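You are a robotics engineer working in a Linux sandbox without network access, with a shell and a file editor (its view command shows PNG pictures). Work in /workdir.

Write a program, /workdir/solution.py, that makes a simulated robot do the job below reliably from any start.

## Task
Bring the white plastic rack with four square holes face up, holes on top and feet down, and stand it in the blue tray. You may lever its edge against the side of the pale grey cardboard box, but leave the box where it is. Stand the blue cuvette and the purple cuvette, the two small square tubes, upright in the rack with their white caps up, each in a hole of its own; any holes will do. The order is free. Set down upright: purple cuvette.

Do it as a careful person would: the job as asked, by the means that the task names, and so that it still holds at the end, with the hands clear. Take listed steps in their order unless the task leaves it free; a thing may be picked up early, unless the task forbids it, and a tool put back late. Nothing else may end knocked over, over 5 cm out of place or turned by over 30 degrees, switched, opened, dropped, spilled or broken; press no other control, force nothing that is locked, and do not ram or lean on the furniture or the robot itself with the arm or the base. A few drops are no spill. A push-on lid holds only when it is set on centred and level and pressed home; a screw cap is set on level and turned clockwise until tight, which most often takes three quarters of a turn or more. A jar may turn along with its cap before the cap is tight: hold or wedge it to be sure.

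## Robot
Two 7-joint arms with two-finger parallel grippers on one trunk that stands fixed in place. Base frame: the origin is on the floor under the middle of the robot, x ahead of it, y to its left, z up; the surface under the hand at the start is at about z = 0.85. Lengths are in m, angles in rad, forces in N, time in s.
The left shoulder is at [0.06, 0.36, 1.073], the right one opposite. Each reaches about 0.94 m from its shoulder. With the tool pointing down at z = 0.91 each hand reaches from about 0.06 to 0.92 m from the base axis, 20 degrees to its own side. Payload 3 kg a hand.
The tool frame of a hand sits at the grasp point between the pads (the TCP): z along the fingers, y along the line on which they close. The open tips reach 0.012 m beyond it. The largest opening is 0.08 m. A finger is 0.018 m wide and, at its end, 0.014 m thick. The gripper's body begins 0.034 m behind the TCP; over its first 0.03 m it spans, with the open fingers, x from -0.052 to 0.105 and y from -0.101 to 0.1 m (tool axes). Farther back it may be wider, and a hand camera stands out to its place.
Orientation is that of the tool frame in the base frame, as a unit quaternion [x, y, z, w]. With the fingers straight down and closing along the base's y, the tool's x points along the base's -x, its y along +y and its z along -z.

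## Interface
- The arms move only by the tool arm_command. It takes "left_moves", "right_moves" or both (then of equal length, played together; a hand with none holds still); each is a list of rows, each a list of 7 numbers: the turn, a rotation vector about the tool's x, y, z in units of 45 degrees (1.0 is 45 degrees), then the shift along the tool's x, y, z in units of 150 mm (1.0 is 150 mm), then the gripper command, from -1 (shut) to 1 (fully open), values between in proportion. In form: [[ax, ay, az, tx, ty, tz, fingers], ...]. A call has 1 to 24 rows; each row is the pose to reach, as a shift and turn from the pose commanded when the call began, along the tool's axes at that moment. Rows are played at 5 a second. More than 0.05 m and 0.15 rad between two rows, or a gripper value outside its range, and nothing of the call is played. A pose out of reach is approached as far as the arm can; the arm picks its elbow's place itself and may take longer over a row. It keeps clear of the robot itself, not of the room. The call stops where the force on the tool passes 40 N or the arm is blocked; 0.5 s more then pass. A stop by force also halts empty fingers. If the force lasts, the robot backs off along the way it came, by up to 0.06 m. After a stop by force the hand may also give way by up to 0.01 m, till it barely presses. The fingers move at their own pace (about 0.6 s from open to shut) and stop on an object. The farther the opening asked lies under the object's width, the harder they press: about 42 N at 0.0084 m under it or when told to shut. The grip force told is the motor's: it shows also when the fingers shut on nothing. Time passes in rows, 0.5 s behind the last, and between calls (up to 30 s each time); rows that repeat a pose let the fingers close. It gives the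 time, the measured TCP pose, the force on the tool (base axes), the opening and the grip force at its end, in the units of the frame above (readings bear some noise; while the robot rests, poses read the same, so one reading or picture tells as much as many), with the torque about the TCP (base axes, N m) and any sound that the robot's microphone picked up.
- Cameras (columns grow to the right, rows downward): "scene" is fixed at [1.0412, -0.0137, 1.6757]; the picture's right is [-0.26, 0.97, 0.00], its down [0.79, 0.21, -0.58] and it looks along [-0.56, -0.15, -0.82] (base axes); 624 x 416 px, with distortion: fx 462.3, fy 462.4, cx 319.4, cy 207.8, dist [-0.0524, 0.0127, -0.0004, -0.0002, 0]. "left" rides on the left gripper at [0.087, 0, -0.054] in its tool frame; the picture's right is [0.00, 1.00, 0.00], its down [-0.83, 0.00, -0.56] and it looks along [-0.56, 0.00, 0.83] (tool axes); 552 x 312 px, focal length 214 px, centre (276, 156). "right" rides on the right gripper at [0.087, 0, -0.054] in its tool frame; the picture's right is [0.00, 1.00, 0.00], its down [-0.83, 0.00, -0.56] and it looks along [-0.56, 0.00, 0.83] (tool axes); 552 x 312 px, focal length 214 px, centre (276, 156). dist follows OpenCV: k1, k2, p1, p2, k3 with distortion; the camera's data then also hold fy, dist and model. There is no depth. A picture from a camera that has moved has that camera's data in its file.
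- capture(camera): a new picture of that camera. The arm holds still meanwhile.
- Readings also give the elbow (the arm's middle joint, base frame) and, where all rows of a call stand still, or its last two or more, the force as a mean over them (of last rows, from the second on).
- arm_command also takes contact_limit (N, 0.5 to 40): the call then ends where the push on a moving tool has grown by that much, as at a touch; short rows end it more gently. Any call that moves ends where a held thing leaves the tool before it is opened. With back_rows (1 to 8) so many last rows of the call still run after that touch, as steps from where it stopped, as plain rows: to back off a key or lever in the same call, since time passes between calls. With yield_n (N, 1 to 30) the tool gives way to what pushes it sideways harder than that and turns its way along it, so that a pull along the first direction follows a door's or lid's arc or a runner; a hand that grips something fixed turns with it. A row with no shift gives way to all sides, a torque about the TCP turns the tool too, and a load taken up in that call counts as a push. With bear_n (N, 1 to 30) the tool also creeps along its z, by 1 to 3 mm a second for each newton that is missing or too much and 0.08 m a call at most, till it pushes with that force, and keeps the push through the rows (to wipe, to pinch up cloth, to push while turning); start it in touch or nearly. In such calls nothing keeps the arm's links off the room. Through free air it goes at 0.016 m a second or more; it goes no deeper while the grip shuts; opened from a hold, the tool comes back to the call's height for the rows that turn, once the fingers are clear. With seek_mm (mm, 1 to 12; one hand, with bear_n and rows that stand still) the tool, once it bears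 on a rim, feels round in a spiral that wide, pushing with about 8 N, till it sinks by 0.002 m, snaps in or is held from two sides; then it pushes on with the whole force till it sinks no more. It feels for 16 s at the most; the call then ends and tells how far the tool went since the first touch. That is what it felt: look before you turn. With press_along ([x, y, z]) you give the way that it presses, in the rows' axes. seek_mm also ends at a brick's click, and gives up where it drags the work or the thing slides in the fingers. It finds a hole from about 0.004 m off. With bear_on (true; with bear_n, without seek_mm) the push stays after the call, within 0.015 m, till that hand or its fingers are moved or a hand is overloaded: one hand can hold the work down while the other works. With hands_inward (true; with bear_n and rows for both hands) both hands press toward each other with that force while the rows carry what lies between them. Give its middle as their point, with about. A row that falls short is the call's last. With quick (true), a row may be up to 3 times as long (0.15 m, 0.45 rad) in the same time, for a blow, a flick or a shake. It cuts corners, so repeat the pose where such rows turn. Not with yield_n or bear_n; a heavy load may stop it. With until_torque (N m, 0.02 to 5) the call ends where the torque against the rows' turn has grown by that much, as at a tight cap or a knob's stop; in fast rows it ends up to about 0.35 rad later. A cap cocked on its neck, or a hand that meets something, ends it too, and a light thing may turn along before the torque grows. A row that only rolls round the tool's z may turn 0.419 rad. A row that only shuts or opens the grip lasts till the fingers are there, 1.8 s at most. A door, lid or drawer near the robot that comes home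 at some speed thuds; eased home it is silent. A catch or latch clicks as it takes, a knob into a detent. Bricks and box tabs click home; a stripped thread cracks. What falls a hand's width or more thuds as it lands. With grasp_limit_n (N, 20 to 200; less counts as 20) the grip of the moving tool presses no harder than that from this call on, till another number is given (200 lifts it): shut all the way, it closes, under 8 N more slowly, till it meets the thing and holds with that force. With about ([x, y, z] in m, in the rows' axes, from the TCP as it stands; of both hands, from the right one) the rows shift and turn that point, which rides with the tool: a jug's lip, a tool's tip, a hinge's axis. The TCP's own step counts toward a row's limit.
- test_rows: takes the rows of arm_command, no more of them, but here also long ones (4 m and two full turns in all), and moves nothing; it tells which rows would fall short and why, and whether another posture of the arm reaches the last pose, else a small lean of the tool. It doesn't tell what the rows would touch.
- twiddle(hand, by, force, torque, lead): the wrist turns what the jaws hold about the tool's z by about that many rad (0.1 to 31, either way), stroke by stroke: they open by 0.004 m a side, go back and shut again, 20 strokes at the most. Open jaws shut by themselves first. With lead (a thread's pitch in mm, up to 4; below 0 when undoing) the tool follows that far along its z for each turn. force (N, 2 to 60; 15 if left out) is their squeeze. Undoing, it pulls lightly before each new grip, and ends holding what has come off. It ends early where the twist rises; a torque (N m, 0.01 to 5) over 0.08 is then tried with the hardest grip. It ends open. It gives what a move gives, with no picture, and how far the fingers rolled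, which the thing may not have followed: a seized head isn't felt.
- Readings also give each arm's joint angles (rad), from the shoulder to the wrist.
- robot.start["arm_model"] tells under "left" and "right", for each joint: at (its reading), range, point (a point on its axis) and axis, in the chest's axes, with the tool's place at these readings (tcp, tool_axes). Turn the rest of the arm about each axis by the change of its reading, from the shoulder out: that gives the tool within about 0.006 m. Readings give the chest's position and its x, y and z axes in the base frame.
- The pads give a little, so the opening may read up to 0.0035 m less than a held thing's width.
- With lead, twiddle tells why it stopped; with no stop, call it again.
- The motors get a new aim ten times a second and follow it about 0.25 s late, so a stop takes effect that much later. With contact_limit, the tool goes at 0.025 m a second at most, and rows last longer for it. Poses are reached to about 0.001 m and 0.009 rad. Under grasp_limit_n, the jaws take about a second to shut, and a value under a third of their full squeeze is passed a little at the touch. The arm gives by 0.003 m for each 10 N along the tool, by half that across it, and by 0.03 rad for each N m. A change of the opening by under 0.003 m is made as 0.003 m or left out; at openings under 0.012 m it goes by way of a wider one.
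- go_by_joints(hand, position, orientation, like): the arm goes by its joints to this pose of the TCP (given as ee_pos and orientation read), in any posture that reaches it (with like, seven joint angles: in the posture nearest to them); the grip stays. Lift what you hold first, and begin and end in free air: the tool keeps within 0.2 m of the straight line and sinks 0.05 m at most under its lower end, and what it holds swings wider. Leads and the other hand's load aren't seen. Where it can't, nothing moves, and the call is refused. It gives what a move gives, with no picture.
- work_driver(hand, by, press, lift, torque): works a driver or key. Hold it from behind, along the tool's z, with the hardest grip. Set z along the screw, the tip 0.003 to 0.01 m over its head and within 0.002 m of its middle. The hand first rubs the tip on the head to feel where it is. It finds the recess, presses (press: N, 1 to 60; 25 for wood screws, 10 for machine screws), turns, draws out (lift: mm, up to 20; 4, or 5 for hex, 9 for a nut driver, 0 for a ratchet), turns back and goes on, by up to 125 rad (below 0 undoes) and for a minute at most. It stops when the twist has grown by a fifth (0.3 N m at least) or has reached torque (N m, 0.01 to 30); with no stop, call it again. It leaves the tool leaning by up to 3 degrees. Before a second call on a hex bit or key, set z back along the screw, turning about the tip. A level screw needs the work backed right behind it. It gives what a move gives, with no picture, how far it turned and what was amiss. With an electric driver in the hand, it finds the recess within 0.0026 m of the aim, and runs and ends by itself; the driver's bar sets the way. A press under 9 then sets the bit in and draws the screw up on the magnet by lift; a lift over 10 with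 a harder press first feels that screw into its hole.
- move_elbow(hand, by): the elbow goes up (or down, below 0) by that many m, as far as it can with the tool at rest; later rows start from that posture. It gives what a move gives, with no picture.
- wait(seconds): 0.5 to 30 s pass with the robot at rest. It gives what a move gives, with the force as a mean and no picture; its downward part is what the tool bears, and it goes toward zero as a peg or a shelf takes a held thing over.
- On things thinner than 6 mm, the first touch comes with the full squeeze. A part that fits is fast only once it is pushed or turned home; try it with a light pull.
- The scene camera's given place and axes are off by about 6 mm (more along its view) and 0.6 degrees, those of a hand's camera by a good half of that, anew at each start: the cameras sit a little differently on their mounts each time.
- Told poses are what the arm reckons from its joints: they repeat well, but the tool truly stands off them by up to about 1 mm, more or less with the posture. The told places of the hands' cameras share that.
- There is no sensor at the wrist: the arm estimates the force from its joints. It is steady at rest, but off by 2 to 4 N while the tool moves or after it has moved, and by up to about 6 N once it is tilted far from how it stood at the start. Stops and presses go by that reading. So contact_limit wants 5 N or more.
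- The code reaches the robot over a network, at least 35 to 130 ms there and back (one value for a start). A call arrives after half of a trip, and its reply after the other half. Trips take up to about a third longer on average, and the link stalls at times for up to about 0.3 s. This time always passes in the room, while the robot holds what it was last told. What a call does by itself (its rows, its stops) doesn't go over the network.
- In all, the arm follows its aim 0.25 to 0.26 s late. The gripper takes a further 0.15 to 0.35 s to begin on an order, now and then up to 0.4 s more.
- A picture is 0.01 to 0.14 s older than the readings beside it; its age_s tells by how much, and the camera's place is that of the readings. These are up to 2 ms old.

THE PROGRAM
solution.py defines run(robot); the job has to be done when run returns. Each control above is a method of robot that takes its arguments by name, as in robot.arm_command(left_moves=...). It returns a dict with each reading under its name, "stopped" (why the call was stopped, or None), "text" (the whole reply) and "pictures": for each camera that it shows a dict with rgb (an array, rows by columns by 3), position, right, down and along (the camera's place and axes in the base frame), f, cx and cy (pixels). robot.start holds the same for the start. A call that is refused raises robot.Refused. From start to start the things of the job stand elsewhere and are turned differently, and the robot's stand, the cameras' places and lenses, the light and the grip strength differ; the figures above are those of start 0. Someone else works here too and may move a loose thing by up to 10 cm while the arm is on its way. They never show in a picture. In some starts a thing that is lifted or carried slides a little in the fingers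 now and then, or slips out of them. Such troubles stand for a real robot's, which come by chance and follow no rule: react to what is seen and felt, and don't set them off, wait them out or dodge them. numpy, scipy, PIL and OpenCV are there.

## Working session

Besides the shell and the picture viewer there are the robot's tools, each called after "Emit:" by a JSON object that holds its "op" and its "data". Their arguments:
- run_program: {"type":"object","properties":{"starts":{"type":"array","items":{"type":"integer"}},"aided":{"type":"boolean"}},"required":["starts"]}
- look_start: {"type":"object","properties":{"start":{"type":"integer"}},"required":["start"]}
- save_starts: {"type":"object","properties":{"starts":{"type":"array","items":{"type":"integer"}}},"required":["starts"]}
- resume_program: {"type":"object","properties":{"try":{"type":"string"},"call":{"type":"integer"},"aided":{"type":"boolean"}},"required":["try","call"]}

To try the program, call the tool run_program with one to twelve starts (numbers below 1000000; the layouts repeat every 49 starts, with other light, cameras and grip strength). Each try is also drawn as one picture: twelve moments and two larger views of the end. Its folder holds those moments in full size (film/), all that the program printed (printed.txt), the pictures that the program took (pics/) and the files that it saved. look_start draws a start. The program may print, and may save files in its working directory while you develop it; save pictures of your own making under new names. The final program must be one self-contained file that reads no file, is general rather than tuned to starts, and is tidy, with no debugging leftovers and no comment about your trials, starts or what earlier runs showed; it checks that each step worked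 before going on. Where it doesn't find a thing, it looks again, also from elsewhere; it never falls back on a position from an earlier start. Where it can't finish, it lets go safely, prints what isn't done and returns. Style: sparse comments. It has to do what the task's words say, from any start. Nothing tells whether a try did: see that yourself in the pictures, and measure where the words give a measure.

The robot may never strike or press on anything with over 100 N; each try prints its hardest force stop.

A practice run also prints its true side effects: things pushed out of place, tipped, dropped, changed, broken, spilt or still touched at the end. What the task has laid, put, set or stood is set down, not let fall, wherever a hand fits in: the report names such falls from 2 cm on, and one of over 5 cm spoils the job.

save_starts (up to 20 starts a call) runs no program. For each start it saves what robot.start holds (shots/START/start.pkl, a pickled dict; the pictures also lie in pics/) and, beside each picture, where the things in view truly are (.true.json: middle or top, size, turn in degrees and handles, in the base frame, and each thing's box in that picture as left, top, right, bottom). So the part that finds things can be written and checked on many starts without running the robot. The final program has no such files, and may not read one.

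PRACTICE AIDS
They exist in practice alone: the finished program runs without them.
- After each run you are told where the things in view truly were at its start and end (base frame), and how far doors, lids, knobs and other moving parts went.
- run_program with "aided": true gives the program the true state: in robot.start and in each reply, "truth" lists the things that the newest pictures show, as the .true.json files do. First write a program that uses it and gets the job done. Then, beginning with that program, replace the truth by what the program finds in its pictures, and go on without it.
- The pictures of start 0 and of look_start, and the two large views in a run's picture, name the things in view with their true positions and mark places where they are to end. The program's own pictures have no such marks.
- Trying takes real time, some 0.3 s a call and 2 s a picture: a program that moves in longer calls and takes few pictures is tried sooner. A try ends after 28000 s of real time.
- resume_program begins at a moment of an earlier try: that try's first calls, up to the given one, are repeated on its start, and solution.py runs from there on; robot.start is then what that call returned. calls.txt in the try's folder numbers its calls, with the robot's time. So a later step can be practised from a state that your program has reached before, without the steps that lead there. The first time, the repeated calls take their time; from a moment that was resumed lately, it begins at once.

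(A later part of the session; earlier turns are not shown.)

```bash
cd /workdir; ls; ls runs | tail -5; wc -l parts/*; cat runs/007_start0/log.txt | head -300
```

```text
__pycache__
dev
parts
pics
runs
shots
solution.py
start0
006_start32
006_start38
006_start5
006_start7
007_start0
  117 parts/a_geo.py
  105 parts/b_shapes.py
  127 parts/c_vision.py
  248 parts/d_scene.py
  104 parts/e_arm.py
  189 parts/f_hands.py
  526 parts/g_job.py
 1416 total
  16.5 c015 seek box 4v (800.3 -202.0 910.9|x -0.00 1.00 -0.00 z -0.00 0.00 1.00) q0.65/321 ERR[ 0.3 -2.   0.9] tilt0 
  16.5 c015 seek tray 4v (655.9 -14.2 857.9|x 1.00 -0.08 0.00 z -0.00 -0.00 1.00) q0.99/378 ERR[-1.1  0.8 -0.1] tilt0 
  16.5 c015 seek rack 4v (698.3 -199.4 922.2|x 0.42 -0.00 0.91 z -0.91 -0.01 0.42) q0.81/534 ERR[ 0.3  0.6 -0.8] tilt65 [2.2s]
  16.5 c015 seek purple 4v (530.2 -243.5 856.4|x -0.02 1.00 0.00 z 0.00 -0.00 1.00) q0.85/200 ERR[0.2 0.5 0.4] tilt89 
  16.5 c015 seek blue 4v (510.4 -123.7 856.5|x -0.02 1.00 0.00 z -0.00 -0.00 1.00) q0.90/200 ERR[0.4 0.3 0.5] tilt89 
  16.5 c015 identify missing [] box:0.99 tray:0.99 rack:0.81 purple:0.84 blue:0.90 undone ['rack', 'purple', 'blue'] [4.3s]
  28.6 c022 calibrate [ 1.8  1.2 -5.3 -2.   2.2 -0.3] [-1.9  3.8  5.1  5.4  5.6 -1.1] 
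  28.6 c023 plan_pick right rack at (697.7 -199.7 923.3|x 0.42 -0.00 0.91 z -0.91 0.00 0.42) tool (693.8 -199.7 926.5|x 0.64 -0.00 0.77 z 0.77 -0.00 -0.64) grip (0.0 0.0 5.0|x 0.97 0.00 -0.26 z -0.26 0.00 -0.97) open 0.050 
  35.8 c026 refit box d[-0.4  0.1 -1.1] r[ 0.  -0.1  0.1] q0.94/51 ERR[-0.1  0.5 -0.7] tilt0 
  35.8 c026 refit tray d[-1.2 -0.  -0.1] r[-0.   0.  -0.2] q0.78/43 ERR[-2.   0.1  0.4] tilt0 
  35.8 c026 refit rack d[-0.5  0.3 -0.4] r[0.2 0.  0.6] q0.80/131 ERR[-0.8  0.6 -0.1] tilt65 
  36.8 c028    arm_command right {'contact_limit': 9} z0.9256 w0.0499 0.0 [1.0, 0.9, -1.6] []
  42.3 c032    arm_command right {'grasp_limit_n': 40} z0.9262 w0.0320 42.7 [0.8, 1.3, -2.5] []
  45.8 c034 in_hand rack (-0.4 0.3 4.5|x 0.97 -0.00 -0.25 z -0.25 -0.00 -0.97) d[-0.2  0.3 -0.4] r[-0.1 -0.3 -0.2] q0.50/96 ERR[0.1 0.3 0.4] tilt65 
  45.8 c035 plan_place right air (550.1 -280.0 1070.0|x 0.00 0.00 1.00 z 0.00 1.00 0.00) tool (550.4 -275.8 1071.5|x -0.00 -0.25 0.97 z 0.00 -0.97 -0.25) top 1.072 
  51.3 c037 in_hand rack (-0.3 -0.3 5.1|x 0.97 -0.00 -0.26 z -0.26 0.01 -0.97) d[ 0.1 -0.6  0.7] r[0.4 0.3 0.1] q0.64/94 ERR[ 0.1 -0.7 -0.5] tilt90 
  51.3 c037 plan_pick left rack at (550.1 -280.7 1070.5|x -0.00 0.01 1.00 z -0.01 1.00 -0.01) NONE 
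  51.3 c037 PRINT Setback: the left hand cannot take the rack
  51.3 c038 plan_place right tray (639.3 -13.4 864.0|x 1.00 -0.09 0.00 z -0.00 -0.00 1.00) tool (640.8 -13.9 903.9|x 0.96 -0.09 -0.26 z -0.26 0.02 -0.97) top 1.072 
  58.0 c041 in_hand rack (-1.4 0.4 6.5|x 0.97 -0.00 -0.25 z -0.25 0.00 -0.97) d[-1.1  0.7  1.4] r[-0.2 -0.3  0.1] q0.74/96 ERR[-1.7  0.3 -0.7] tilt1 
  58.0 c041 refit tray d[ 1.3  0.3 -1.3] r[-0.4  0.1 -0.1] q0.95/52 ERR[ 0.5  0.4 -0.8] tilt0 
  58.0 c041 refit purple d[ 0.5  0.3 -0. ] r[0.  0.  1.8] q0.42/30 ERR[0.8 0.5 0.4] tilt89 
  58.0 c041 refit blue d[ 0.8  0.7 -0.1] r[ 0.  -0.  -0.7] q0.62/45 ERR[1.  0.6 0.5] tilt89 
  59.4 c043 in_hand rack (-1.8 -0.1 5.3|x 0.97 -0.00 -0.25 z -0.25 -0.00 -0.97) d[-0.4 -0.5 -1.2] r[-0.2  0.  -0. ] q0.79/96 ERR[-1.6  0.1 -0.4] tilt1 
  59.4 c044    arm_command right {'contact_limit': 6} z0.8684 w0.0320 41.0 [0.1, 0.5, -0.8] ["stopped in row 12 (right hand): the force on the tool changed by as much as was asked; the commanded pose now lies on the row's line, as far along as the tool got"]
  62.6 c044 lower 1.0 
  66.1 c047 refit tray d[-2.   0.4  0.5] r[-0. -0. -0.] q0.95/63 ERR[-1.5  0.8 -0.4] tilt0 
  66.1 c047 refit rack d[0.6 0.4 0.4] r[0.1 0.2 0.2] q0.88/128 ERR[-0.9  0.4 -0.9] tilt0 
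  66.1 c047 refit purple d[ 0.4  0.7 -0.1] r[ 0.  -0.  -0.7] q0.50/48 ERR[0.6 0.9 0.4] tilt89 
  66.1 c047 refit blue d[ 0.5  0.7 -0.1] r[ 0.  -0.  -0.8] q0.78/32 ERR[0.6 0.6 0.5] tilt89 
  66.1 c049 plan_pick right blue at (510.1 -124.1 856.6|x -0.01 1.00 0.00 z 0.00 -0.00 1.00) tool (510.0 -102.0 865.9|x -0.01 0.91 -0.42 z 0.00 -0.42 -0.91) grip (-16.1 0.0 17.7|x 0.91 -0.00 -0.42 z -0.42 0.00 -0.91) open 0.031 
  71.0 c051 refit box d[ 0.1 -0.2  0. ] r[ 0. -0.  0.] q0.88/30 ERR[0.5 0.2 0.4] tilt0 
  71.0 c051 refit tray d[-6.4 -1.5 -0.7] r[-0.1 -0.1  0.2] q0.90/29 ERR[-5.9 -1.1 -1.6] tilt0 
  71.0 c051 refit purple d[5.7 0.4 0.4] r[-0.1  0.1 51.9] q0.26/36 ERR[6.  0.6 0.8] tilt89 
  71.0 c051 refit blue d[-0.9 -1.9 -1.3] r[ 0.6 -0.  -0.8] q0.82/45 ERR[-0.8 -2.  -0.7] tilt89 
  71.0 c052 plan_pick right blue at (509.2 -126.0 855.3|x 0.01 1.00 0.01 z -0.00 -0.01 1.00) tool (509.4 -103.9 865.9|x 0.01 0.91 -0.41 z -0.00 -0.41 -0.91) grip (-15.7 -0.0 18.7|x 0.91 -0.00 -0.42 z -0.42 0.00 -0.91) open 0.031 
  72.8 c054 refit box d[ 0.8 -1.5  0.1] r[ 0.  -0.  -0.1] q0.88/30 ERR[ 1.2 -1.1  0.5] tilt0 
  72.8 c054 refit tray d[-0.1 -0.2  0.2] r[-0.1  0.3 -0.2] q0.90/27 ERR[-6.  -1.3 -1.4] tilt0 
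  72.8 c054 refit purple d[ 0.  -0.2  0. ] r[0. 0. 0.] q0.01/50 ERR[ 0.2 -0.   0.4] tilt89 
  72.8 c054 seek purple 1v none 
  72.8 c054 refit blue d[ 0.  -0.8  0.1] r[-0. -0. -0.] q0.77/45 ERR[-0.8 -2.8 -0.7] tilt89 
  72.8 c055    arm_command right {'contact_limit': 9} z0.8656 w0.0311 0.1 [-1.9, 2.7, -0.6] []
  76.1 c056    arm_command right {'grasp_limit_n': 28} z0.8656 w0.0124 26.6 [-1.9, 2.6, -0.7] []
  80.2 c058 in_hand blue (-15.8 -0.0 18.2|x 0.90 0.00 -0.43 z -0.43 -0.00 -0.90) d[-0.  -0.  -0.3] r[-0.   0.4  0. ] q0.62/10 ERR[ 0.1 -2.6 -0.6] tilt89 
  80.2 c059   test: right hand would fall short: row 12, 13, 14, 15, 16, 17, 18, 19, 20, 21, 22, 23, 24 (row 12: joint 7 at its end (1 is at the shoulder); short by 0.004 m and 2.6
  80.2 c060 plan_place right bench (590.1 -160.0 876.0|x 0.00 -0.00 1.00 z -0.87 0.50 0.00) tool (581.8 -155.2 933.1|x 0.37 -0.21 0.90 z 0.78 -0.45 -0.43) top 0.963 
  88.5 c063 in_hand blue (-20.9 -0.3 22.0|x 0.92 -0.01 -0.39 z -0.39 0.00 -0.92) d[-5.1 -0.3  3.8] r[-0.  -2.7 -0.5] q0.79/14 ERR[ 1.2 -0.8 -9. ] tilt1 
  88.5 c063 refit box d[-0.5  0.1 -0.3] r[ 0.1 -0.   0.2] q0.92/46 ERR[-0.2  0.5  0.1] tilt0 
  88.5 c063 refit tray d[ 3.7 -2.8 -0.2] r[-0.  -0.7 -0.6] q0.92/39 ERR[-2.2 -3.9 -1.8] tilt0 
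  88.5 c063 refit rack d[4.  5.4 0.1] r[ 2.9 -0.  -0.1] q0.81/54 ERR[ 0.4  1.7 -2. ] tilt0 
  88.5 c063 refit purple d[-0.1  0.6 -0.1] r[ 0.  0. -0.] q0.80/50 ERR[0.2 0.7 0.4] tilt89 
  88.5 c064 plan_place right bench (590.1 -160.0 876.0|x 0.00 -0.00 1.00 z -0.87 0.50 0.00) tool (579.3 -154.3 938.8|x 0.33 -0.20 0.92 z 0.80 -0.46 -0.39) top 0.969 
  90.4 c066 in_hand blue (-21.0 -0.2 22.0|x 0.92 -0.01 -0.38 z -0.38 0.00 -0.92) d[-0.1  0.1 -0. ] r[-0.  -0.2  0. ] q0.75/13 ERR[ 1.4 -0.5 -8.8] tilt2 
  90.4 c066 refit box d[-0.2 -0.1 -0.2] r[ 0.  -0.   0.1] q0.89/52 ERR[0.2 0.4 0.1] tilt0 
  90.4 c066 refit tray d[0.1 0.2 0.1] r[-0.  -0.1 -0. ] q0.91/40 ERR[-2.1 -3.7 -1.7] tilt0 
  90.4 c066 refit rack d[ 0.9  0.6 -1. ] r[-2.   0.3  0.1] q0.87/63 ERR[ 1.3  2.3 -3. ] tilt0 
  90.4 c066 refit purple d[-0.   0.4 -0.1] r[ 0.  -0.   0.1] q0.74/49 ERR[0.2 0.6 0.4] tilt89 
  91.7 c068 in_hand blue (-21.0 -0.4 21.9|x 0.92 -0.01 -0.38 z -0.38 0.00 -0.92) d[-0.1 -0.2 -0.1] r[-0.   0.1  0. ] q0.79/13 ERR[ 1.8 -0.8 -9.7] tilt3 
  91.7 c069    arm_command right {'contact_limit': 6} z0.8999 w0.0124 26.5 [-0.5, 0.7, -2.3] []
  94.7 c069 lower -3.9 
  98.2 c072 refit box d[-0.3  0.6 -0.1] r[ 0.  -0.   0.1] q0.93/40 ERR[0.1 1.  0.3] tilt0 
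  98.2 c072 refit tray d[0.1 1.3 0.3] r[ 0.  -0.1  0.1] q0.94/46 ERR[-2.1 -2.5 -1.5] tilt0 
  98.2 c072 refit rack d[ 1.4  0.5 -0.7] r[-1.3 -0.1  0.1] q0.88/110 ERR[ 1.8  2.2 -2.7] tilt0 
  98.2 c072 refit purple d[ 0.2  0.8 -0.1] r[0.  0.  0.8] q0.80/50 ERR[0.5 1.  0.4] tilt89 
  98.2 c072 refit blue d[-1.2  0.5  0. ] r[-0.   0.   2.1] q0.89/45 ERR[-0.1  0.5  0. ] tilt0 
  98.2 c073 plan_pick right blue at (588.9 -159.5 876.0|x 0.00 0.00 1.00 z -0.88 0.47 0.00) tool (588.9 -159.5 898.0|x 0.88 -0.47 -0.00 z -0.00 -0.00 -1.00) grip (0.0 0.0 22.0|x -0.00 0.00 -1.00 z -1.00 0.00 0.00) open 0.031 
 101.6 c075 refit tray d[-0.8 -1.2  2.7] r[ 3.6 -0.9 -0.6] q0.95/61 ERR[-3.  -5.1  0.9] tilt0 
 101.6 c075 refit rack d[-0.5  0.6  1.4] r[-3.2  1.1  1.3] q0.92/108 ERR[-0.1  2.3 -0.6] tilt0 
 101.6 c075 refit purple d[-0.4  0.5 -0. ] r[0.  0.  0.3] q0.88/50 ERR[-0.2  0.7  0.4] tilt89 
 101.6 c075 refit blue d[-0.1  0.4  0. ] r[ 0.  -0.  -0.5] q0.92/45 ERR[-0.2  1.   0. ] tilt0 
 101.6 c076    arm_command right {'contact_limit': 9} z0.8988 w0.0304 0.1 [1.5, 0.5, -0.3] []
 107.2 c080    arm_command right {'grasp_limit_n': 28} z0.8982 w0.0122 21.3 [-0.1, 1.3, -0.2] []
 111.1 c082 in_hand blue (-0.6 0.2 22.9|x -0.01 -0.00 -1.00 z -1.00 -0.00 0.01) d[-0.5  0.2  0.7] r[-0.1  0.3  0. ] q0.85/30 ERR[-0.8  1.  -0.5] tilt0 
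 111.1 c083 plan_place right hole (591.3 -7.3 883.5|x -0.01 -0.05 1.00 z -1.00 0.10 -0.01) tool (591.8 -8.3 941.4|x 1.00 -0.10 0.00 z 0.01 0.05 -1.00) top 0.971 
 113.9 c085 in_hand blue (-0.7 -1.2 23.7|x -0.00 -0.00 -1.00 z -1.00 0.00 0.00) d[-0.2 -1.5  0.8] r[ 0.1 -0.2 -0. ] q0.69/29 ERR[-1.2 -0.1 -0.5] tilt3 
 113.9 c085 refit tray d[1.5 4.7 1.3] r[0.3 0.7 0.5] q0.95/53 ERR[-0.7  0.8 -0.6] tilt0 
 113.9 c085 refit rack d[-2.3 -5.2 -0.2] r[-1.3  0.4  0.2] q0.81/77 ERR[-0.4  1.  -0.7] tilt0 
 116.7 c089 in_hand blue (-0.3 -0.0 23.8|x -0.00 -0.00 -1.00 z -1.00 0.00 0.00) d[0.4 1.2 0.1] r[-0.2  0.1  0. ] q0.65/30 ERR[-0.9  0.5 -0.4] tilt2 
 116.7 c089 refit tray d[ 0.1 -0.2  0.1] r[ 0.  0. -0.] q0.94/48 ERR[-0.6  0.6 -0.5] tilt0 
 116.7 c089 refit rack d[ 0.4 -0.6  0.6] r[-2.1 -0.7 -0. ] q0.86/75 ERR[-0.   0.4 -0.1] tilt0 
 119.4 c093 in_hand blue (0.0 -0.3 23.4|x -0.01 -0.00 -1.00 z -1.00 0.00 0.01) d[ 0.3 -0.2 -0.4] r[-0.   0.6 -0. ] q0.68/30 ERR[-0.1  0.6 -0.1] tilt0 
 119.4 c093 refit tray d[-0.  -0.   0.2] r[-0.  0. -0.] q0.94/44 ERR[-0.7  0.7 -0.4] tilt0 
 119.4 c093 refit rack d[-0.2  0.2  0.1] r[-0.  0. -0.] q0.88/75 ERR[-0.2  0.7 -0.1] tilt0 
 122.2 c097    arm_command right {'contact_limit': 6} z0.9063 w0.0122 21.5 [0.0, 0.4, 1.0] []
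 125.8 c097 lower -2.7 
 129.3 c100 refit tray d[-0.2 -0.2  0. ] r[-0.  0. -0.] q0.95/54 ERR[-0.8  0.6 -0.5] tilt0 
 129.3 c100 refit rack d[ 0.  -0.2 -0.2] r[ 0.  -0.1 -0.1] q0.86/73 ERR[-0.2  0.4 -0.2] tilt0 
 129.3 c100 refit purple d[-0.1  0.7 -0. ] r[-0.   0.  -0.4] q0.74/38 ERR[0.2 0.8 0.4] tilt89 
 129.3 c100 refit blue d[ 0.7 -0.8 -0.7] r[0.3 0.7 0.5] q0.77/34 ERR[0.6 0.5 2. ] tilt0 
 129.3 c103 plan_pick right purple at (530.2 -243.8 856.4|x -0.00 1.00 0.00 z 0.00 -0.00 1.00) tool (530.1 -221.7 865.9|x -0.00 0.91 -0.42 z 0.00 -0.42 -0.91) grip (-16.1 0.0 17.9|x 0.91 -0.00 -0.42 z -0.42 0.00 -0.91) open 0.031 
 133.9 c105 refit box d[ 0.5 -1.3  0. ] r[ 0.  0. -0.] q0.79/16 ERR[ 0.8 -0.9  0.4] tilt0 
 133.9 c105 refit purple d[-0.1 -1.2 -0.1] r[ 0.  -0.   1.8] q0.61/45 ERR[ 0.2 -1.   0.4] tilt89 
 135.8 c108    arm_command right {'contact_limit': 9} z0.8652 w0.0304 0.0 [-1.9, 1.6, -0.7] []
 141.3 c112    arm_command right {'grasp_limit_n': 28} z0.8650 w0.0124 24.7 [-1.0, 0.6, -1.2] []
 145.2 c114 in_hand purple (-16.2 1.4 14.4|x 0.86 -0.01 -0.52 z -0.52 0.01 -0.86) d[ 0.5  1.4 -2.9] r[ 0.3  6.  -0.5] q0.57/18 ERR[2.1 0.5 2. ] tilt89 
 145.2 c115   test: right hand would fall short: row 12, 13, 14, 15, 16, 17, 18, 19, 20, 21, 22, 23, 24 (row 12: joint 2, 7 at its end (1 is at the shoulder); short by 0.003 m and 
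 145.2 c116 plan_place right bench (530.1 -250.0 876.0|x 0.00 -0.00 1.00 z -0.87 0.50 0.00) tool (527.3 -246.9 932.3|x 0.44 -0.27 0.86 z 0.74 -0.43 -0.52) top 0.962 
 145.2 c117    arm_command right {} z0.9504 w0.0064 0.0 [1.4, 1.0, -0.4] ['stopped in row 22 (right hand): the held thing left the tool; the commanded pose is now the measured one']
 150.7 c117 PRINT Setback: the arm was stopped: stopped in row 22 (right hand): the held thing left the tool; the commanded pose is now the measured one
 150.7 c118 plan_place right bench (530.1 -250.0 876.0|x 0.00 -0.00 1.00 z -0.87 0.50 0.00) tool (527.3 -246.9 932.3|x 0.44 -0.27 0.86 z 0.74 -0.43 -0.52) top 0.950 
 152.7 c119 PRINT Setback: the purple has left the fingers
 166.1 c129 seek purple 3v (561.8 -233.3 856.4|x 0.87 0.49 0.00 z 0.49 -0.87 -0.00) q0.92/150 ERR[-0.2  0.7  0.4] tilt89 
 166.1 c129 identify missing [] box:0.99 tray:0.99 rack:0.96 blue:0.73 purple:0.92 undone ['purple'] 
 166.1 c130 plan_pick right purple at (561.8 -233.3 856.4|x 0.87 0.49 0.00 z 0.49 -0.87 -0.00) tool (578.2 -224.1 865.6|x 0.82 0.46 -0.34 z -0.30 -0.17 -0.94) grip (-14.4 0.0 15.0|x 0.94 0.00 -0.34 z 0.00 1.00 0.00) open 0.031 
 172.6 c132 refit purple d[-1.5 -0.7  0. ] r[ 0.  -0.  -0.7] q0.72/45 ERR[-1.6 -0.   0.4] tilt89 
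 173.6 c134    arm_command right {'contact_limit': 9} z0.8653 w0.0320 0.1 [0.4, 0.5, 0.1] []
 178.9 c138    arm_command right {'grasp_limit_n': 28} z0.8661 w0.0126 22.4 [-1.4, 0.3, -0.9] []
 183.4 c140 in_hand purple (-14.5 1.0 15.1|x 0.94 -0.01 -0.34 z 0.01 1.00 -0.00) d[-0.2  1.  -0.4] r[-0.1  0.2 -0.3] q0.71/19 ERR[-0.2 -1.1  0.4] tilt89 
 183.4 c141   test: right hand would fall short: row 13, 14, 15, 16, 17, 18, 19, 20, 21, 22, 23, 24 (row 13: joint 3, 7 at its end (1 is at the shoulder); short by 0.001 m and 2.75
 183.4 c142 plan_place right bench (560.1 -250.0 876.0|x 0.00 0.00 1.00 z -0.50 -0.87 0.00) tool (552.7 -244.6 929.8|x 0.30 -0.18 0.94 z 0.81 -0.47 -0.34) top 0.960 
 183.4 c143    arm_command right {} z0.9434 w0.0000 0.1 [-0.1, 0.4, -1.2] ['stopped in row 4 (right hand): the held thing left the tool; the commanded pose is now the measured one']
 185.5 c143 PRINT Setback: the purple has left the fingers
 185.5 c144   test: right hand would fall short: row 22, 23, 24 (row 22: joint 2, 7 at its end (1 is at the shoulder); short by 0.001 m and 1.396 rad; another posture of the arm re
 185.5 c145   test: right hand would fall short: row 18, 19, 20, 21, 22, 23, 24 (row 18: joint 2, 7 at its end (1 is at the shoulder); short by 0.005 m and 1.326 rad; another postu
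 198.8 c155 seek purple 3v (608.8 -257.4 856.5|x 0.97 0.23 0.00 z -0.00 0.00 1.00) q0.90/150 ERR[0.8 0.6 0.5] tilt89 
 198.8 c155 identify missing [] box:0.99 tray:0.98 rack:0.91 blue:0.76 purple:0.90 undone ['purple'] 
 198.8 c156 plan_pick right purple at (608.8 -257.4 856.5|x 0.97 0.23 0.00 z -0.00 0.00 1.00) tool (625.3 -253.5 863.2|x -0.97 -0.23 -0.00 z 0.00 -0.00 -1.00) grip (17.0 0.0 6.7|x -1.00 0.00 0.00 z -0.00 -0.00 -1.00) open 0.031 
 202.0 c158 refit tray d[1.4 1.2 0.1] r[ 0.  -0.1  0.7] q0.82/41 ERR[1.  2.3 0.2] tilt0 
 202.0 c158 refit rack d[ 1.   1.8 -0.1] r[-0.   0.  -0.2] q0.86/54 ERR[ 1.3  3.2 -0.1] tilt0 
 202.0 c158 refit purple d[ 0.3 -0.6  0.1] r[ 0.  -0.  -0.6] q0.85/43 ERR[1.1 0.  0.5] tilt89 
 203.0 c160    arm_command right {'contact_limit': 9} z0.8632 w0.0324 0.0 [0.5, 0.4, 0.3] []
 208.6 c164    arm_command right {'grasp_limit_n': 28} z0.8637 w0.0124 22.5 [0.2, 0.9, 0.2] []
 211.1 c165    arm_command right {} z0.8893 w0.0069 0.1 [-0.1, 1.4, -0.3] ['stopped in row 4 (right hand): the held thing left the tool; the commanded pose is now the measured one']
 212.3 c166 in_hand purple (15.0 -1.5 27.5|x -0.98 -0.00 -0.21 z 0.21 -0.00 -0.98) d[-1.4 -1.5 20.4] r[ -0.3 -12.3   0.1] q0.58/33 ERR[2.1 0.1 5.7] tilt89 
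 212.3 c167 plan_place right bench (560.1 -250.0 856.4|x 1.00 0.00 0.00 z 0.00 0.00 1.00) tool (580.6 -248.3 915.1|x -0.98 -0.00 0.21 z -0.21 -0.00 -0.98) top 0.945 
 214.9 c168 PRINT Setback: the purple has left the fingers
 224.8 c177 seek purple 3v (609.8 -258.1 856.8|x 0.97 0.24 0.09 z 0.10 -0.67 0.74) q0.91/150 ERR[0.8 0.9 0.8] tilt89 
 224.8 c177 seek blue 3v (559.3 -14.8 860.4|x 0.13 -0.99 0.00 z 0.00 0.00 1.00) q0.45/129 ERR[-31.7  -5.8 -22.6] tilt0 
 224.8 c177 identify missing [] box:0.99 tray:0.99 rack:0.94 blue:0.67 purple:0.91 undone ['purple'] 
 224.8 c177 plan_pick right purple at (609.8 -258.1 856.8|x 0.97 0.24 0.09 z 0.10 -0.67 0.74) NONE 
 229.3 c180    go_by_joints right {} z1.1997 w0.0798 0.1 [0.6, 1.1, -1.5] []
 235.2 c180 plan_pick right purple at (609.8 -258.1 856.8|x 0.97 0.24 0.09 z 0.10 -0.67 0.74) NONE 
 235.2 c180 plan_pick left purple at (609.8 -258.1 856.8|x 0.97 0.24 0.09 z 0.10 -0.67 0.74) NONE 
 235.2 c180 PRINT Setback: nothing can be grasped
 245.2 c189 seek blue 3v (559.1 -15.4 859.3|x 0.17 -0.98 0.07 z -0.46 -0.01 0.89) q0.52/142 ERR[-31.9  -6.4 -23.7] tilt0 
 245.2 c189 identify missing [] box:0.99 tray:0.99 rack:0.96 blue:0.68 purple:0.87 undone ['purple'] 
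 245.2 c190 plan_pick right purple at (609.4 -258.0 856.3|x 0.97 0.23 0.00 z -0.00 -0.00 1.00) tool (626.0 -254.1 863.2|x -0.97 -0.23 -0.00 z 0.00 0.00 -1.00) grip (17.0 -0.0 6.9|x -1.00 0.00 0.00 z -0.00 -0.00 -1.00) open 0.031 
 249.4 c192 refit tray d[0.7 0.  0. ] r[-0.  -0.   0.4] q0.87/44 ERR[0.  0.5 0.1] tilt0 
 249.4 c192 refit rack d[ 0.2  0.9 -0.1] r[-0.   0.1 -0.9] q0.82/53 ERR[ 0.7  1.5 -0.2] tilt0 
 249.4 c192 refit purple d[ 0.1 -0.9  0.1] r[ 0.  -0.   0.1] q0.84/43 ERR[0.5 0.1 0.4] tilt89 
 250.5 c194    arm_command right {'contact_limit': 9} z0.8637 w0.0308 0.0 [0.2, 0.7, -0.5] []
 256.0 c198    arm_command right {'grasp_limit_n': 28} z0.8633 w0.0122 25.4 [-0.7, 0.1, -0.4] []
 259.9 c200 in_hand purple (16.7 -0.5 7.0|x -1.00 0.00 -0.01 z 0.01 0.00 -1.00) d[-0.5 -0.5  0.2] r[ 0.1 -0.6 -0. ] q0.82/27 ERR[ 0.6 -0.4  0.3] tilt90 
 259.9 c201 plan_place right bench (560.1 -250.0 856.4|x 1.00 0.00 0.00 z 0.00 0.00 1.00) tool (576.9 -249.6 898.3|x -1.00 0.00 0.01 z -0.01 0.00 -1.00) top 0.928 
 262.1 c203 in_hand purple (18.1 -0.3 12.7|x -0.98 -0.01 -0.20 z 0.20 -0.00 -0.98) d[1.3 0.2 5.7] r[ -0.3 -11.    0.5] q0.72/34 ERR[-0.2  0.1  0.4] tilt79 
 262.1 c203 refit tray d[-0.1 -0.7 -0. ] r[ 0.  -0.   0.1] q0.31/18 ERR[-0.7 -0.2  0. ] tilt0 
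 262.1 c203 refit rack d[0.2 1.3 0. ] r[ 0.   0.  -0.2] q0.59/19 ERR[ 0.7  1.9 -0. ] tilt0 
 262.1 c204 plan_place right bench (560.1 -250.0 856.4|x 1.00 0.00 0.00 z 0.00 0.00 1.00) tool (580.4 -249.5 900.3|x -0.98 -0.01 0.20 z -0.20 -0.01 -0.98) top 0.930 
 264.5 c206 in_hand purple (17.8 -0.6 13.5|x -0.98 -0.01 -0.20 z 0.20 -0.00 -0.98) d[-0.3 -0.4  0.8] r[-0.   0.2 -0.1] q0.75/33 ERR[-0.2 -0.4  0.4] tilt90 
 265.7 c208 in_hand purple (18.1 -0.7 12.8|x -0.98 -0.01 -0.19 z 0.19 -0.00 -0.98) d[ 0.3 -0.1 -0.7] r[0.1 0.3 0. ] q0.66/33 ERR[-0.1 -0.4  0.5] tilt90 
 266.8 c210    arm_command right {'contact_limit': 6} z0.8661 w0.0122 24.5 [0.3, -0.9, -1.0] ["stopped in row 10 (right hand): the force on the tool changed by as much as was asked; the commanded pose now lies on the row's line, as far along as the tool got"]
 269.4 c210 lower 0.6 
 272.9 c213 refit tray d[-0.  -0.2 -0. ] r[ 0.   0.  -0.5] q0.73/23 ERR[-0.7  0.3  0.1] tilt0 
 272.9 c213 refit rack d[ 0.1  0.6 -0. ] r[0.  0.  0.1] q0.68/22 ERR[ 0.5  1.2 -0. ] tilt0 
 272.9 c213 refit purple d[ 1.  -0.2 -0.1] r[-0.  -0.   0.7] q0.84/43 ERR[ 0.2 -1.2  0.3] tilt89 
 272.9 c214   test: right hand would fall short: row 19, 20, 21, 22, 23, 24 (row 19: joint 2, 7 at its end (1 is at the shoulder); short by 0.001 m and 0.436 rad; another posture o
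 272.9 c215   test: right hand would fall short: row 19, 20, 21, 22, 23, 24 (row 19: joint 2, 7 at its end (1 is at the shoulder); short by 0.0 m and 0.419 rad; another posture of 
 272.9 c216 plan_pick right purple at (561.2 -250.2 856.3|x 1.00 0.01 0.00 z -0.00 0.00 1.00) tool (578.2 -250.0 863.2|x -1.00 -0.01 -0.00 z 0.00 -0.00 -1.00) grip (17.0 0.0 6.9|x -1.00 0.00 0.00 z -0.00 0.00 -1.00) open 0.031 
 275.2 c218 refit tray d[0.9 0.6 0. ] r[ 0.  -0.   0.3] q0.64/48 ERR[0.3 1.1 0.1] tilt0 
 275.2 c218 refit rack d[ 0.3  1.4 -0.1] r[-0.1  0.1 -0.5] q0.81/43 ERR[ 0.8  2.1 -0.2] tilt0 
 275.2 c218 refit purple d[-0.   0.5  0.1] r[ 0. -0.  0.] q0.81/43 ERR[ 0.1 -0.7  0.4] tilt89 
 275.2 c219    arm_command right {'contact_limit': 9} z0.8628 w0.0313 0.1 [0.1, 0.4, -0.7] []
 281.1 c223    arm_command right {'grasp_limit_n': 28} z0.8630 w0.0124 24.3 [0.0, 0.4, -0.8] []
 285.2 c225 in_hand purple (17.2 -0.6 6.5|x -1.00 0.00 -0.01 z 0.01 -0.00 -1.00) d[-0.2 -0.6 -0.1] r[ 0.  -0.7 -0.2] q0.80/28 ERR[ 1.1 -0.8 -0.4] tilt89 
 285.2 c226 plan_place right bench (560.1 -250.0 856.4|x 1.00 0.00 0.00 z 0.00 0.00 1.00) tool (577.5 -249.4 897.7|x -1.00 0.00 0.01 z -0.01 0.00 -1.00) top 0.928 
 287.0 c228 in_hand purple (16.7 -0.8 7.3|x -1.00 0.01 -0.02 z 0.02 0.00 -1.00) d[-0.5 -0.2  0.8] r[ 0.1 -0.3 -0.2] q0.83/27 ERR[ 1.1 -0.9 -0.2] tilt90 
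 287.0 c228 refit tray d[-0.  -0.6 -0. ] r[ 0. -0. -0.] q0.50/18 ERR[-0.7 -0.1  0. ] tilt0 
 287.0 c228 refit rack d[0.  0.8 0. ] r[-0.   0.   0.5] q0.56/18 ERR[ 0.5  1.5 -0. ] tilt0 
 288.3 c230 in_hand purple (17.5 -0.6 6.3|x -1.00 0.01 -0.01 z 0.01 0.00 -1.00) d[ 0.8  0.2 -1. ] r[ 0.   0.5 -0.1] q0.74/28 ERR[0.5 0.5 0.4] tilt90 
 289.4 c232    arm_command right {'contact_limit': 6} z0.8629 w0.0124 24.8 [1.1, 0.2, -0.3] ["stopped in row 11 (right hand): the force on the tool changed by as much as was asked; the commanded pose now lies on the row's line, as far along as the tool got"]
 292.1 c232 lower 0.3 
 295.6 c235 refit tray d[1.4 0.5 0. ] r[-0. -0.  0.] q0.63/46 ERR[0.8 1.  0.1] tilt0 
 295.6 c235 refit rack d[ 0.8  1.3 -0.1] r[-0.   0.1  0.1] q0.79/39 ERR[ 1.2  1.9 -0.1] tilt0 
 295.6 c235 refit purple d[ 0.3 -0.1  0.2] r[ 0.  -0.   0.7] q0.84/43 ERR[ 0.5 -1.1  0.6] tilt89 
 295.6 c236   test: right hand would fall short: row 19, 20, 21, 22, 23, 24 (row 19: joint 2, 7 at its end (1 is at the shoulder); short by 0.001 m and 0.419 rad; another posture o
 295.6 c237   test: right hand would fall short: row 19, 20, 21, 22, 23, 24 (row 19: joint 2, 7 at its end (1 is at the shoulder); short by 0.001 m and 0.384 rad; another posture o
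 295.6 c238 plan_pick right purple at (560.5 -250.1 856.6|x 1.00 0.01 0.00 z -0.00 -0.00 1.00) tool (577.5 -249.9 863.2|x -1.00 -0.01 -0.00 z 0.00 0.00 -1.00) grip (17.0 -0.0 6.6|x -1.00 0.00 0.00 z -0.00 -0.00 -1.00) open 0.031 
 297.7 c240 refit tray d[0.9 0.6 0. ] r[-0.  -0.   0.3] q0.63/41 ERR[0.3 1.1 0.1] tilt0 
 297.7 c240 refit rack d[ 0.6  1.4 -0.1] r[-0.   0.  -0.3] q0.79/43 ERR[ 1.   2.  -0.1] tilt0 
 297.7 c240 refit purple d[-0.   0.2  0.1] r[-0.   0.  -0.3] q0.85/43 ERR[ 0.5 -0.9  0.6] tilt89 
 298.8 c242    arm_command right {'contact_limit': 9} z0.8637 w0.0304 0.0 [1.0, 0.8, -0.1] []
 304.3 c246    arm_command right {'grasp_limit_n': 28} z0.8635 w0.0122 21.8 [1.1, 0.3, -1.5] []
 306.7 c247    arm_command right {} z0.8972 w0.0000 7.3 [0.0, 0.2, -1.5] ['stopped in row 5 (right hand): the held thing left the tool; the commanded pose is now the measured one']
 308.3 c247 PRINT Setback: the purple has left the fingers
 318.3 c256 seek purple 3v (558.0 -249.0 856.3|x 1.00 0.00 0.00 z -0.00 -0.00 1.00) q0.89/150 ERR[0.  0.  0.3] tilt89 
 318.3 c256 seek blue 3v (560.4 -14.1 861.8|x 0.14 -0.98 -0.11 z -0.39 -0.16 0.90) q0.52/145 ERR[-30.6  -5.1 -21.2] tilt0 
 318.3 c256 identify missing [] box:0.99 tray:0.99 rack:0.96 blue:0.67 purple:0.89 undone ['purple'] [1.1s]
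 318.3 c257 plan_pick right purple at (558.0 -249.0 856.3|x 1.00 0.00 0.00 z -0.00 -0.00 1.00) tool (576.3 -249.0 865.1|x 0.97 0.00 -0.26 z -0.26 -0.00 -0.97) grip (-15.4 0.0 13.2|x 0.97 0.00 -0.26 z -0.26 0.00 -0.97) open 0.031 
 324.6 c259 refit purple d[-0.8 -0.7  0. ] r[ 0.  -0.   0.8] q0.75/45 ERR[-0.8 -0.6  0.3] tilt89 
 325.7 c261    arm_command right {'contact_limit': 9} z0.8652 w0.0320 0.1 [-0.6, 1.3, -0.7] []
 331.0 c265    arm_command right {'grasp_limit_n': 28} z0.8652 w0.0126 22.2 [0.4, 0.5, -0.6] []
 333.5 c266    arm_command right {} z0.9002 w0.0071 0.1 [0.5, 0.6, -0.5] ['stopped in row 5 (right hand): the held thing left the tool; the commanded pose is now the measured one']
 335.3 c267 in_hand purple (-15.3 -0.0 13.1|x 0.97 0.00 -0.26 z -0.26 -0.00 -0.97) d[-0.1 -0.  -0.1] r[-0.  0.  0.] q0.06/5 ERR[-7.6 -0.5 35.5] tilt89 
 335.3 c268 plan_place right bench (560.1 -250.0 876.0|x 0.00 -0.00 1.00 z -0.87 0.50 0.00) tool (552.5 -245.6 929.1|x 0.23 -0.13 0.97 z 0.84 -0.48 -0.26) top 0.959 
 339.7 c269 PRINT Setback: the purple has left the fingers
 352.4 c278 seek purple 3v (564.6 -248.6 856.4|x 1.00 -0.03 0.00 z -0.00 -0.00 1.00) q0.88/150 ERR[0.6 0.4 0.4] tilt89 
 352.4 c278 seek blue 3v (559.9 -14.7 860.4|x 0.11 -0.99 0.00 z -0.00 0.00 1.00) q0.44/131 ERR[-31.1  -5.7 -22.6] tilt0 
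 352.4 c278 identify missing [] box:0.99 tray:0.99 rack:0.96 blue:0.69 purple:0.88 undone ['purple'] [1.1s]
 352.4 c279 plan_pick right purple at (564.6 -248.6 856.4|x 1.00 -0.03 0.00 z -0.00 -0.00 1.00) tool (582.9 -249.2 865.1|x 0.97 -0.03 -0.26 z -0.26 0.01 -0.97) grip (-15.4 0.0 13.2|x 0.97 -0.00 -0.26 z -0.26 0.00 -0.97) open 0.031 
 358.7 c281 refit purple d[-1.  -0.6  0. ] r[-0.  -0.   1.4] q0.81/45 ERR[-0.4 -0.2  0.4] tilt89 
 359.8 c283    arm_command right {'contact_limit': 9} z0.8659 w0.0308 0.1 [0.2, -1.2, -1.1] []
 365.3 c287    arm_command right {'grasp_limit_n': 28} z0.8645 w0.0124 24.1 [0.7, 0.2, -0.4] []
 369.2 c289 in_hand purple (-15.6 -0.0 12.7|x 0.96 -0.00 -0.26 z -0.26 0.00 -0.96) d[-0.1 -0.   0.1] r[ 0.  0. -0.] q0.27/12 ERR[ 0.  -0.3  0.5] tilt89 
 369.2 c290 plan_place right bench (560.1 -250.0 876.0|x 0.00 -0.00 1.00 z -0.87 0.50 0.00) tool (553.2 -246.0 929.2|x 0.23 -0.13 0.96 z 0.84 -0.48 -0.26) top 0.959 
 373.6 c292 in_hand purple (-15.5 0.0 13.0|x 0.96 0.00 -0.27 z -0.27 -0.00 -0.96) d[-0.   0.   0.4] r[-0.   0.4  0. ] q0.71/10 ERR[-0.4  0.2 -1.3] tilt1 
 373.6 c292 refit box d[-0.5 -0.3 -0.2] r[-0. -0. -0.] q0.93/41 ERR[-0.   0.2  0. ] tilt0 
 375.7 c295 in_hand purple (-15.5 0.0 12.8|x 0.96 0.00 -0.28 z -0.28 -0.00 -0.96) d[-0.  -0.  -0.2] r[ 0.   0.2 -0. ] q0.55/10 ERR[-0.2  0.  -1.3] tilt0 
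 375.7 c296    arm_command right {'contact_limit': 6} z0.8934 w0.0124 24.3 [-0.9, 1.6, -1.7] ["stopped in row 11 (right hand): the force on the tool changed by as much as was asked; the commanded pose now lies on the row's line, as far along as the tool got"]
 378.8 c296 lower -1.1 
 382.0 c299 refit box d[-0.2 -0.1 -0.2] r[ 0. -0. -0.] q0.93/40 ERR[ 0.3  0.5 -0. ] tilt0 
 382.0 c299 refit tray d[  0.3 -10.   -1.2] r[ 0.7 -0.4 -0.5] q0.83/34 ERR[-0.5 -9.6 -1.1] tilt0 
 382.0 c299 refit purple d[ 0.1  0.9 -0.1] r[-0.1 -0.   0.7] q0.85/45 ERR[ 0.2 -0.1 -0.1] tilt0 
 382.0 c300 plan_pick right purple at (560.2 -249.1 875.9|x -0.00 0.00 1.00 z -0.87 0.49 -0.00) tool (560.2 -249.0 897.9|x -0.87 0.49 -0.00 z 0.00 -0.00 -1.00) grip (0.0 0.0 22.0|x -0.00 0.00 -1.00 z 1.00 0.00 -0.00) open 0.031 
 390.2 c303 refit box d[ 0.6 -0.9  0.1] r[ 0.1  0.  -0. ] q0.90/27 ERR[ 1.1 -0.4  0.3] tilt0 
 390.2 c303 refit tray d[ 1.6 -0.3  0. ] r[-0.  -0.   0.1] q0.86/37 ERR[ 1.1 -9.9 -1.1] tilt0 
 390.2 c303 refit purple d[ 0.8 -0.6 -0. ] r[ 0.  -0.  -0.9] q0.81/45 ERR[ 1.  -0.7 -0.1] tilt0 
 391.2 c305    arm_command right {'contact_limit': 9} z0.8972 w0.0304 0.0 [0.7, 1.1, -0.1] []
 396.8 c309    arm_command right {'grasp_limit_n': 28} z0.8983 w0.0122 21.8 [0.9, 2.7, -0.5] []
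 400.9 c311 in_hand purple (-1.0 -0.6 22.0|x -0.00 0.00 -1.00 z 1.00 -0.00 -0.00) d[-0.5 -0.6 -0.4] r[ 0.   0.5 -0. ] q0.90/28 ERR[ 1.4 -0.4 -0.1] tilt0 
 400.9 c312 plan_place right hole (659.6 -24.3 884.8|x -0.01 -0.01 1.00 z -1.00 0.10 -0.01) tool (658.4 -23.8 941.8|x -1.00 0.10 -0.01 z 0.01 0.01 -1.00) top 0.972 
 404.7 c314 in_hand purple (-0.4 -0.1 22.4|x -0.01 -0.00 -1.00 z 1.00 -0.00 -0.01) d[0.5 0.5 0.3] r[-0.1  0.3  0. ] q0.91/30 ERR[ 1.3  0.3 -0.8] tilt1 
 404.7 c314 refit box d[ 0.1  1.1 -0. ] r[ 0. -0. -0.] q0.88/23 ERR[0.6 1.6 0.2] tilt0 
 404.7 c314 refit tray d[ 1.1 10.   1. ] r[-1.3  0.4  0.4] q0.95/59 ERR[ 0.6  0.4 -0.1] tilt0 
 404.7 c314 refit rack d[-1.6 -0.6  0.1] r[-0.   0.1  0.2] q0.94/82 ERR[ 0.3  0.  -0.2] tilt0 
 404.7 c314 refit blue d[ 0.4 -0.  -0.9] r[ 0.1 -0.7 -1.5] q0.45/34 ERR[-0.   0.   0.1] tilt0 
 404.7 c315 plan_place right hole (659.3 -14.2 885.8|x 0.00 0.01 1.00 z -1.00 0.09 0.00) tool (658.7 -13.8 943.2|x -1.00 0.09 -0.01 z 0.01 -0.01 -1.00) top 0.973 
 406.5 c317 in_hand purple (-0.9 -1.0 22.5|x -0.01 0.00 -1.00 z 1.00 -0.00 -0.01) d[-0.4 -0.8  0.2] r[ 0.1 -0.1 -0. ] q0.91/29 ERR[ 1.2 -0.4 -0.2] tilt1 
 406.5 c317 refit box d[ 0.1 -0.7 -0. ] r[ 0.  -0.   0.1] q0.90/28 ERR[ 0.6 -0.2  0.2] tilt0 
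 406.5 c317 refit tray d[ 0.  -0.4 -0.3] r[-0.   0.  -0.1] q0.95/60 ERR[ 0.6 -0.1 -0.3] tilt0 
 406.5 c317 refit rack d[-0.  -0.4 -0. ] r[ 0.   0.  -0.1] q0.89/76 ERR[ 0.3 -0.3 -0.2] tilt0 
 406.5 c317 refit blue d[ 0.2  0.3 -0.6] r[ 0.5 -0.3 -1.3] q0.62/34 ERR[-0.2  0.1  0.5] tilt0 
 409.3 c321 in_hand purple (-0.5 -0.4 22.5|x -0.01 -0.00 -1.00 z 1.00 -0.00 -0.01) d[ 0.4  0.6 -0.1] r[-0.2  0.1  0. ] q0.81/30 ERR[ 0.8 -0.  -0.2] tilt1 
 409.3 c321 refit box d[ 0.  -0.5  0. ] r[0. 0. 0.] q0.87/26 ERR[ 0.5 -0.   0.2] tilt0 
 409.3 c321 refit tray d[ 0.  -0.1 -0.3] r[ 0.  0. -0.] q0.95/60 ERR[ 0.7  0.2 -0.4] tilt0 
 409.3 c321 refit rack d[ 0.   0.3 -0. ] r[-0.  -0.2  0. ] q0.90/61 ERR[ 0.3 -0.1 -0.2] tilt0 
 409.3 c321 refit blue d[ 0.1  0.3 -0.2] r[ 0.4  0.5 -1.2] q0.55/34 ERR[-0.4  0.3  0.7] tilt0 
 412.0 c325    arm_command right {'contact_limit': 6} z0.9057 w0.0122 22.0 [-0.3, -0.9, -1.0] []
 415.7 c325 lower -2.5 
 418.9 c328 refit box d[ 0.4 -0.3 -0.1] r[ 0.1 -0.   0.3] q0.90/28 ERR[0.9 0.2 0.1] tilt0 
 418.9 c328 refit tray d[-0.3 -0.2 -0.2] r[-0.  0. -0.] q0.96/65 ERR[ 0.3  0.2 -0.3] tilt0 
 418.9 c328 refit rack d[ 0.3 -0.1  0. ] r[ 0.   0.1 -0. ] q0.94/76 ERR[ 0.6 -0.1 -0.2] tilt0 
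 418.9 c328 refit purple d[-0.6 -0.7 -1.7] r[-0.2 -0.8 -0.3] q0.63/34 ERR[-0.4 -0.1  1.1] tilt0 
 418.9 c328 refit blue d[-0.4 -0.2 -0.5] r[-0.6  1.5 -0.3] q0.67/34 ERR[-0.8 -0.2  0.4] tilt0 
 429.2 c337 seek purple 3v (659.0 -14.9 883.9|x -0.04 0.02 1.00 z -0.19 -0.98 0.01) q0.59/114 ERR[0.  0.1 0.9] tilt0 
 429.2 c337 seek blue 3v (557.7 -8.3 855.6|x 0.35 -0.94 -0.00 z -0.33 -0.13 0.94) q0.43/116 ERR[-33.3   0.7 -27.4] tilt0 
 429.2 c337 identify missing [] box:0.99 tray:0.98 rack:0.96 blue:0.67 purple:0.59 undone [] [1.0s]
 429.2 c337 PRINT Done: the rack stands in the tray with both cuvettes in it.
```

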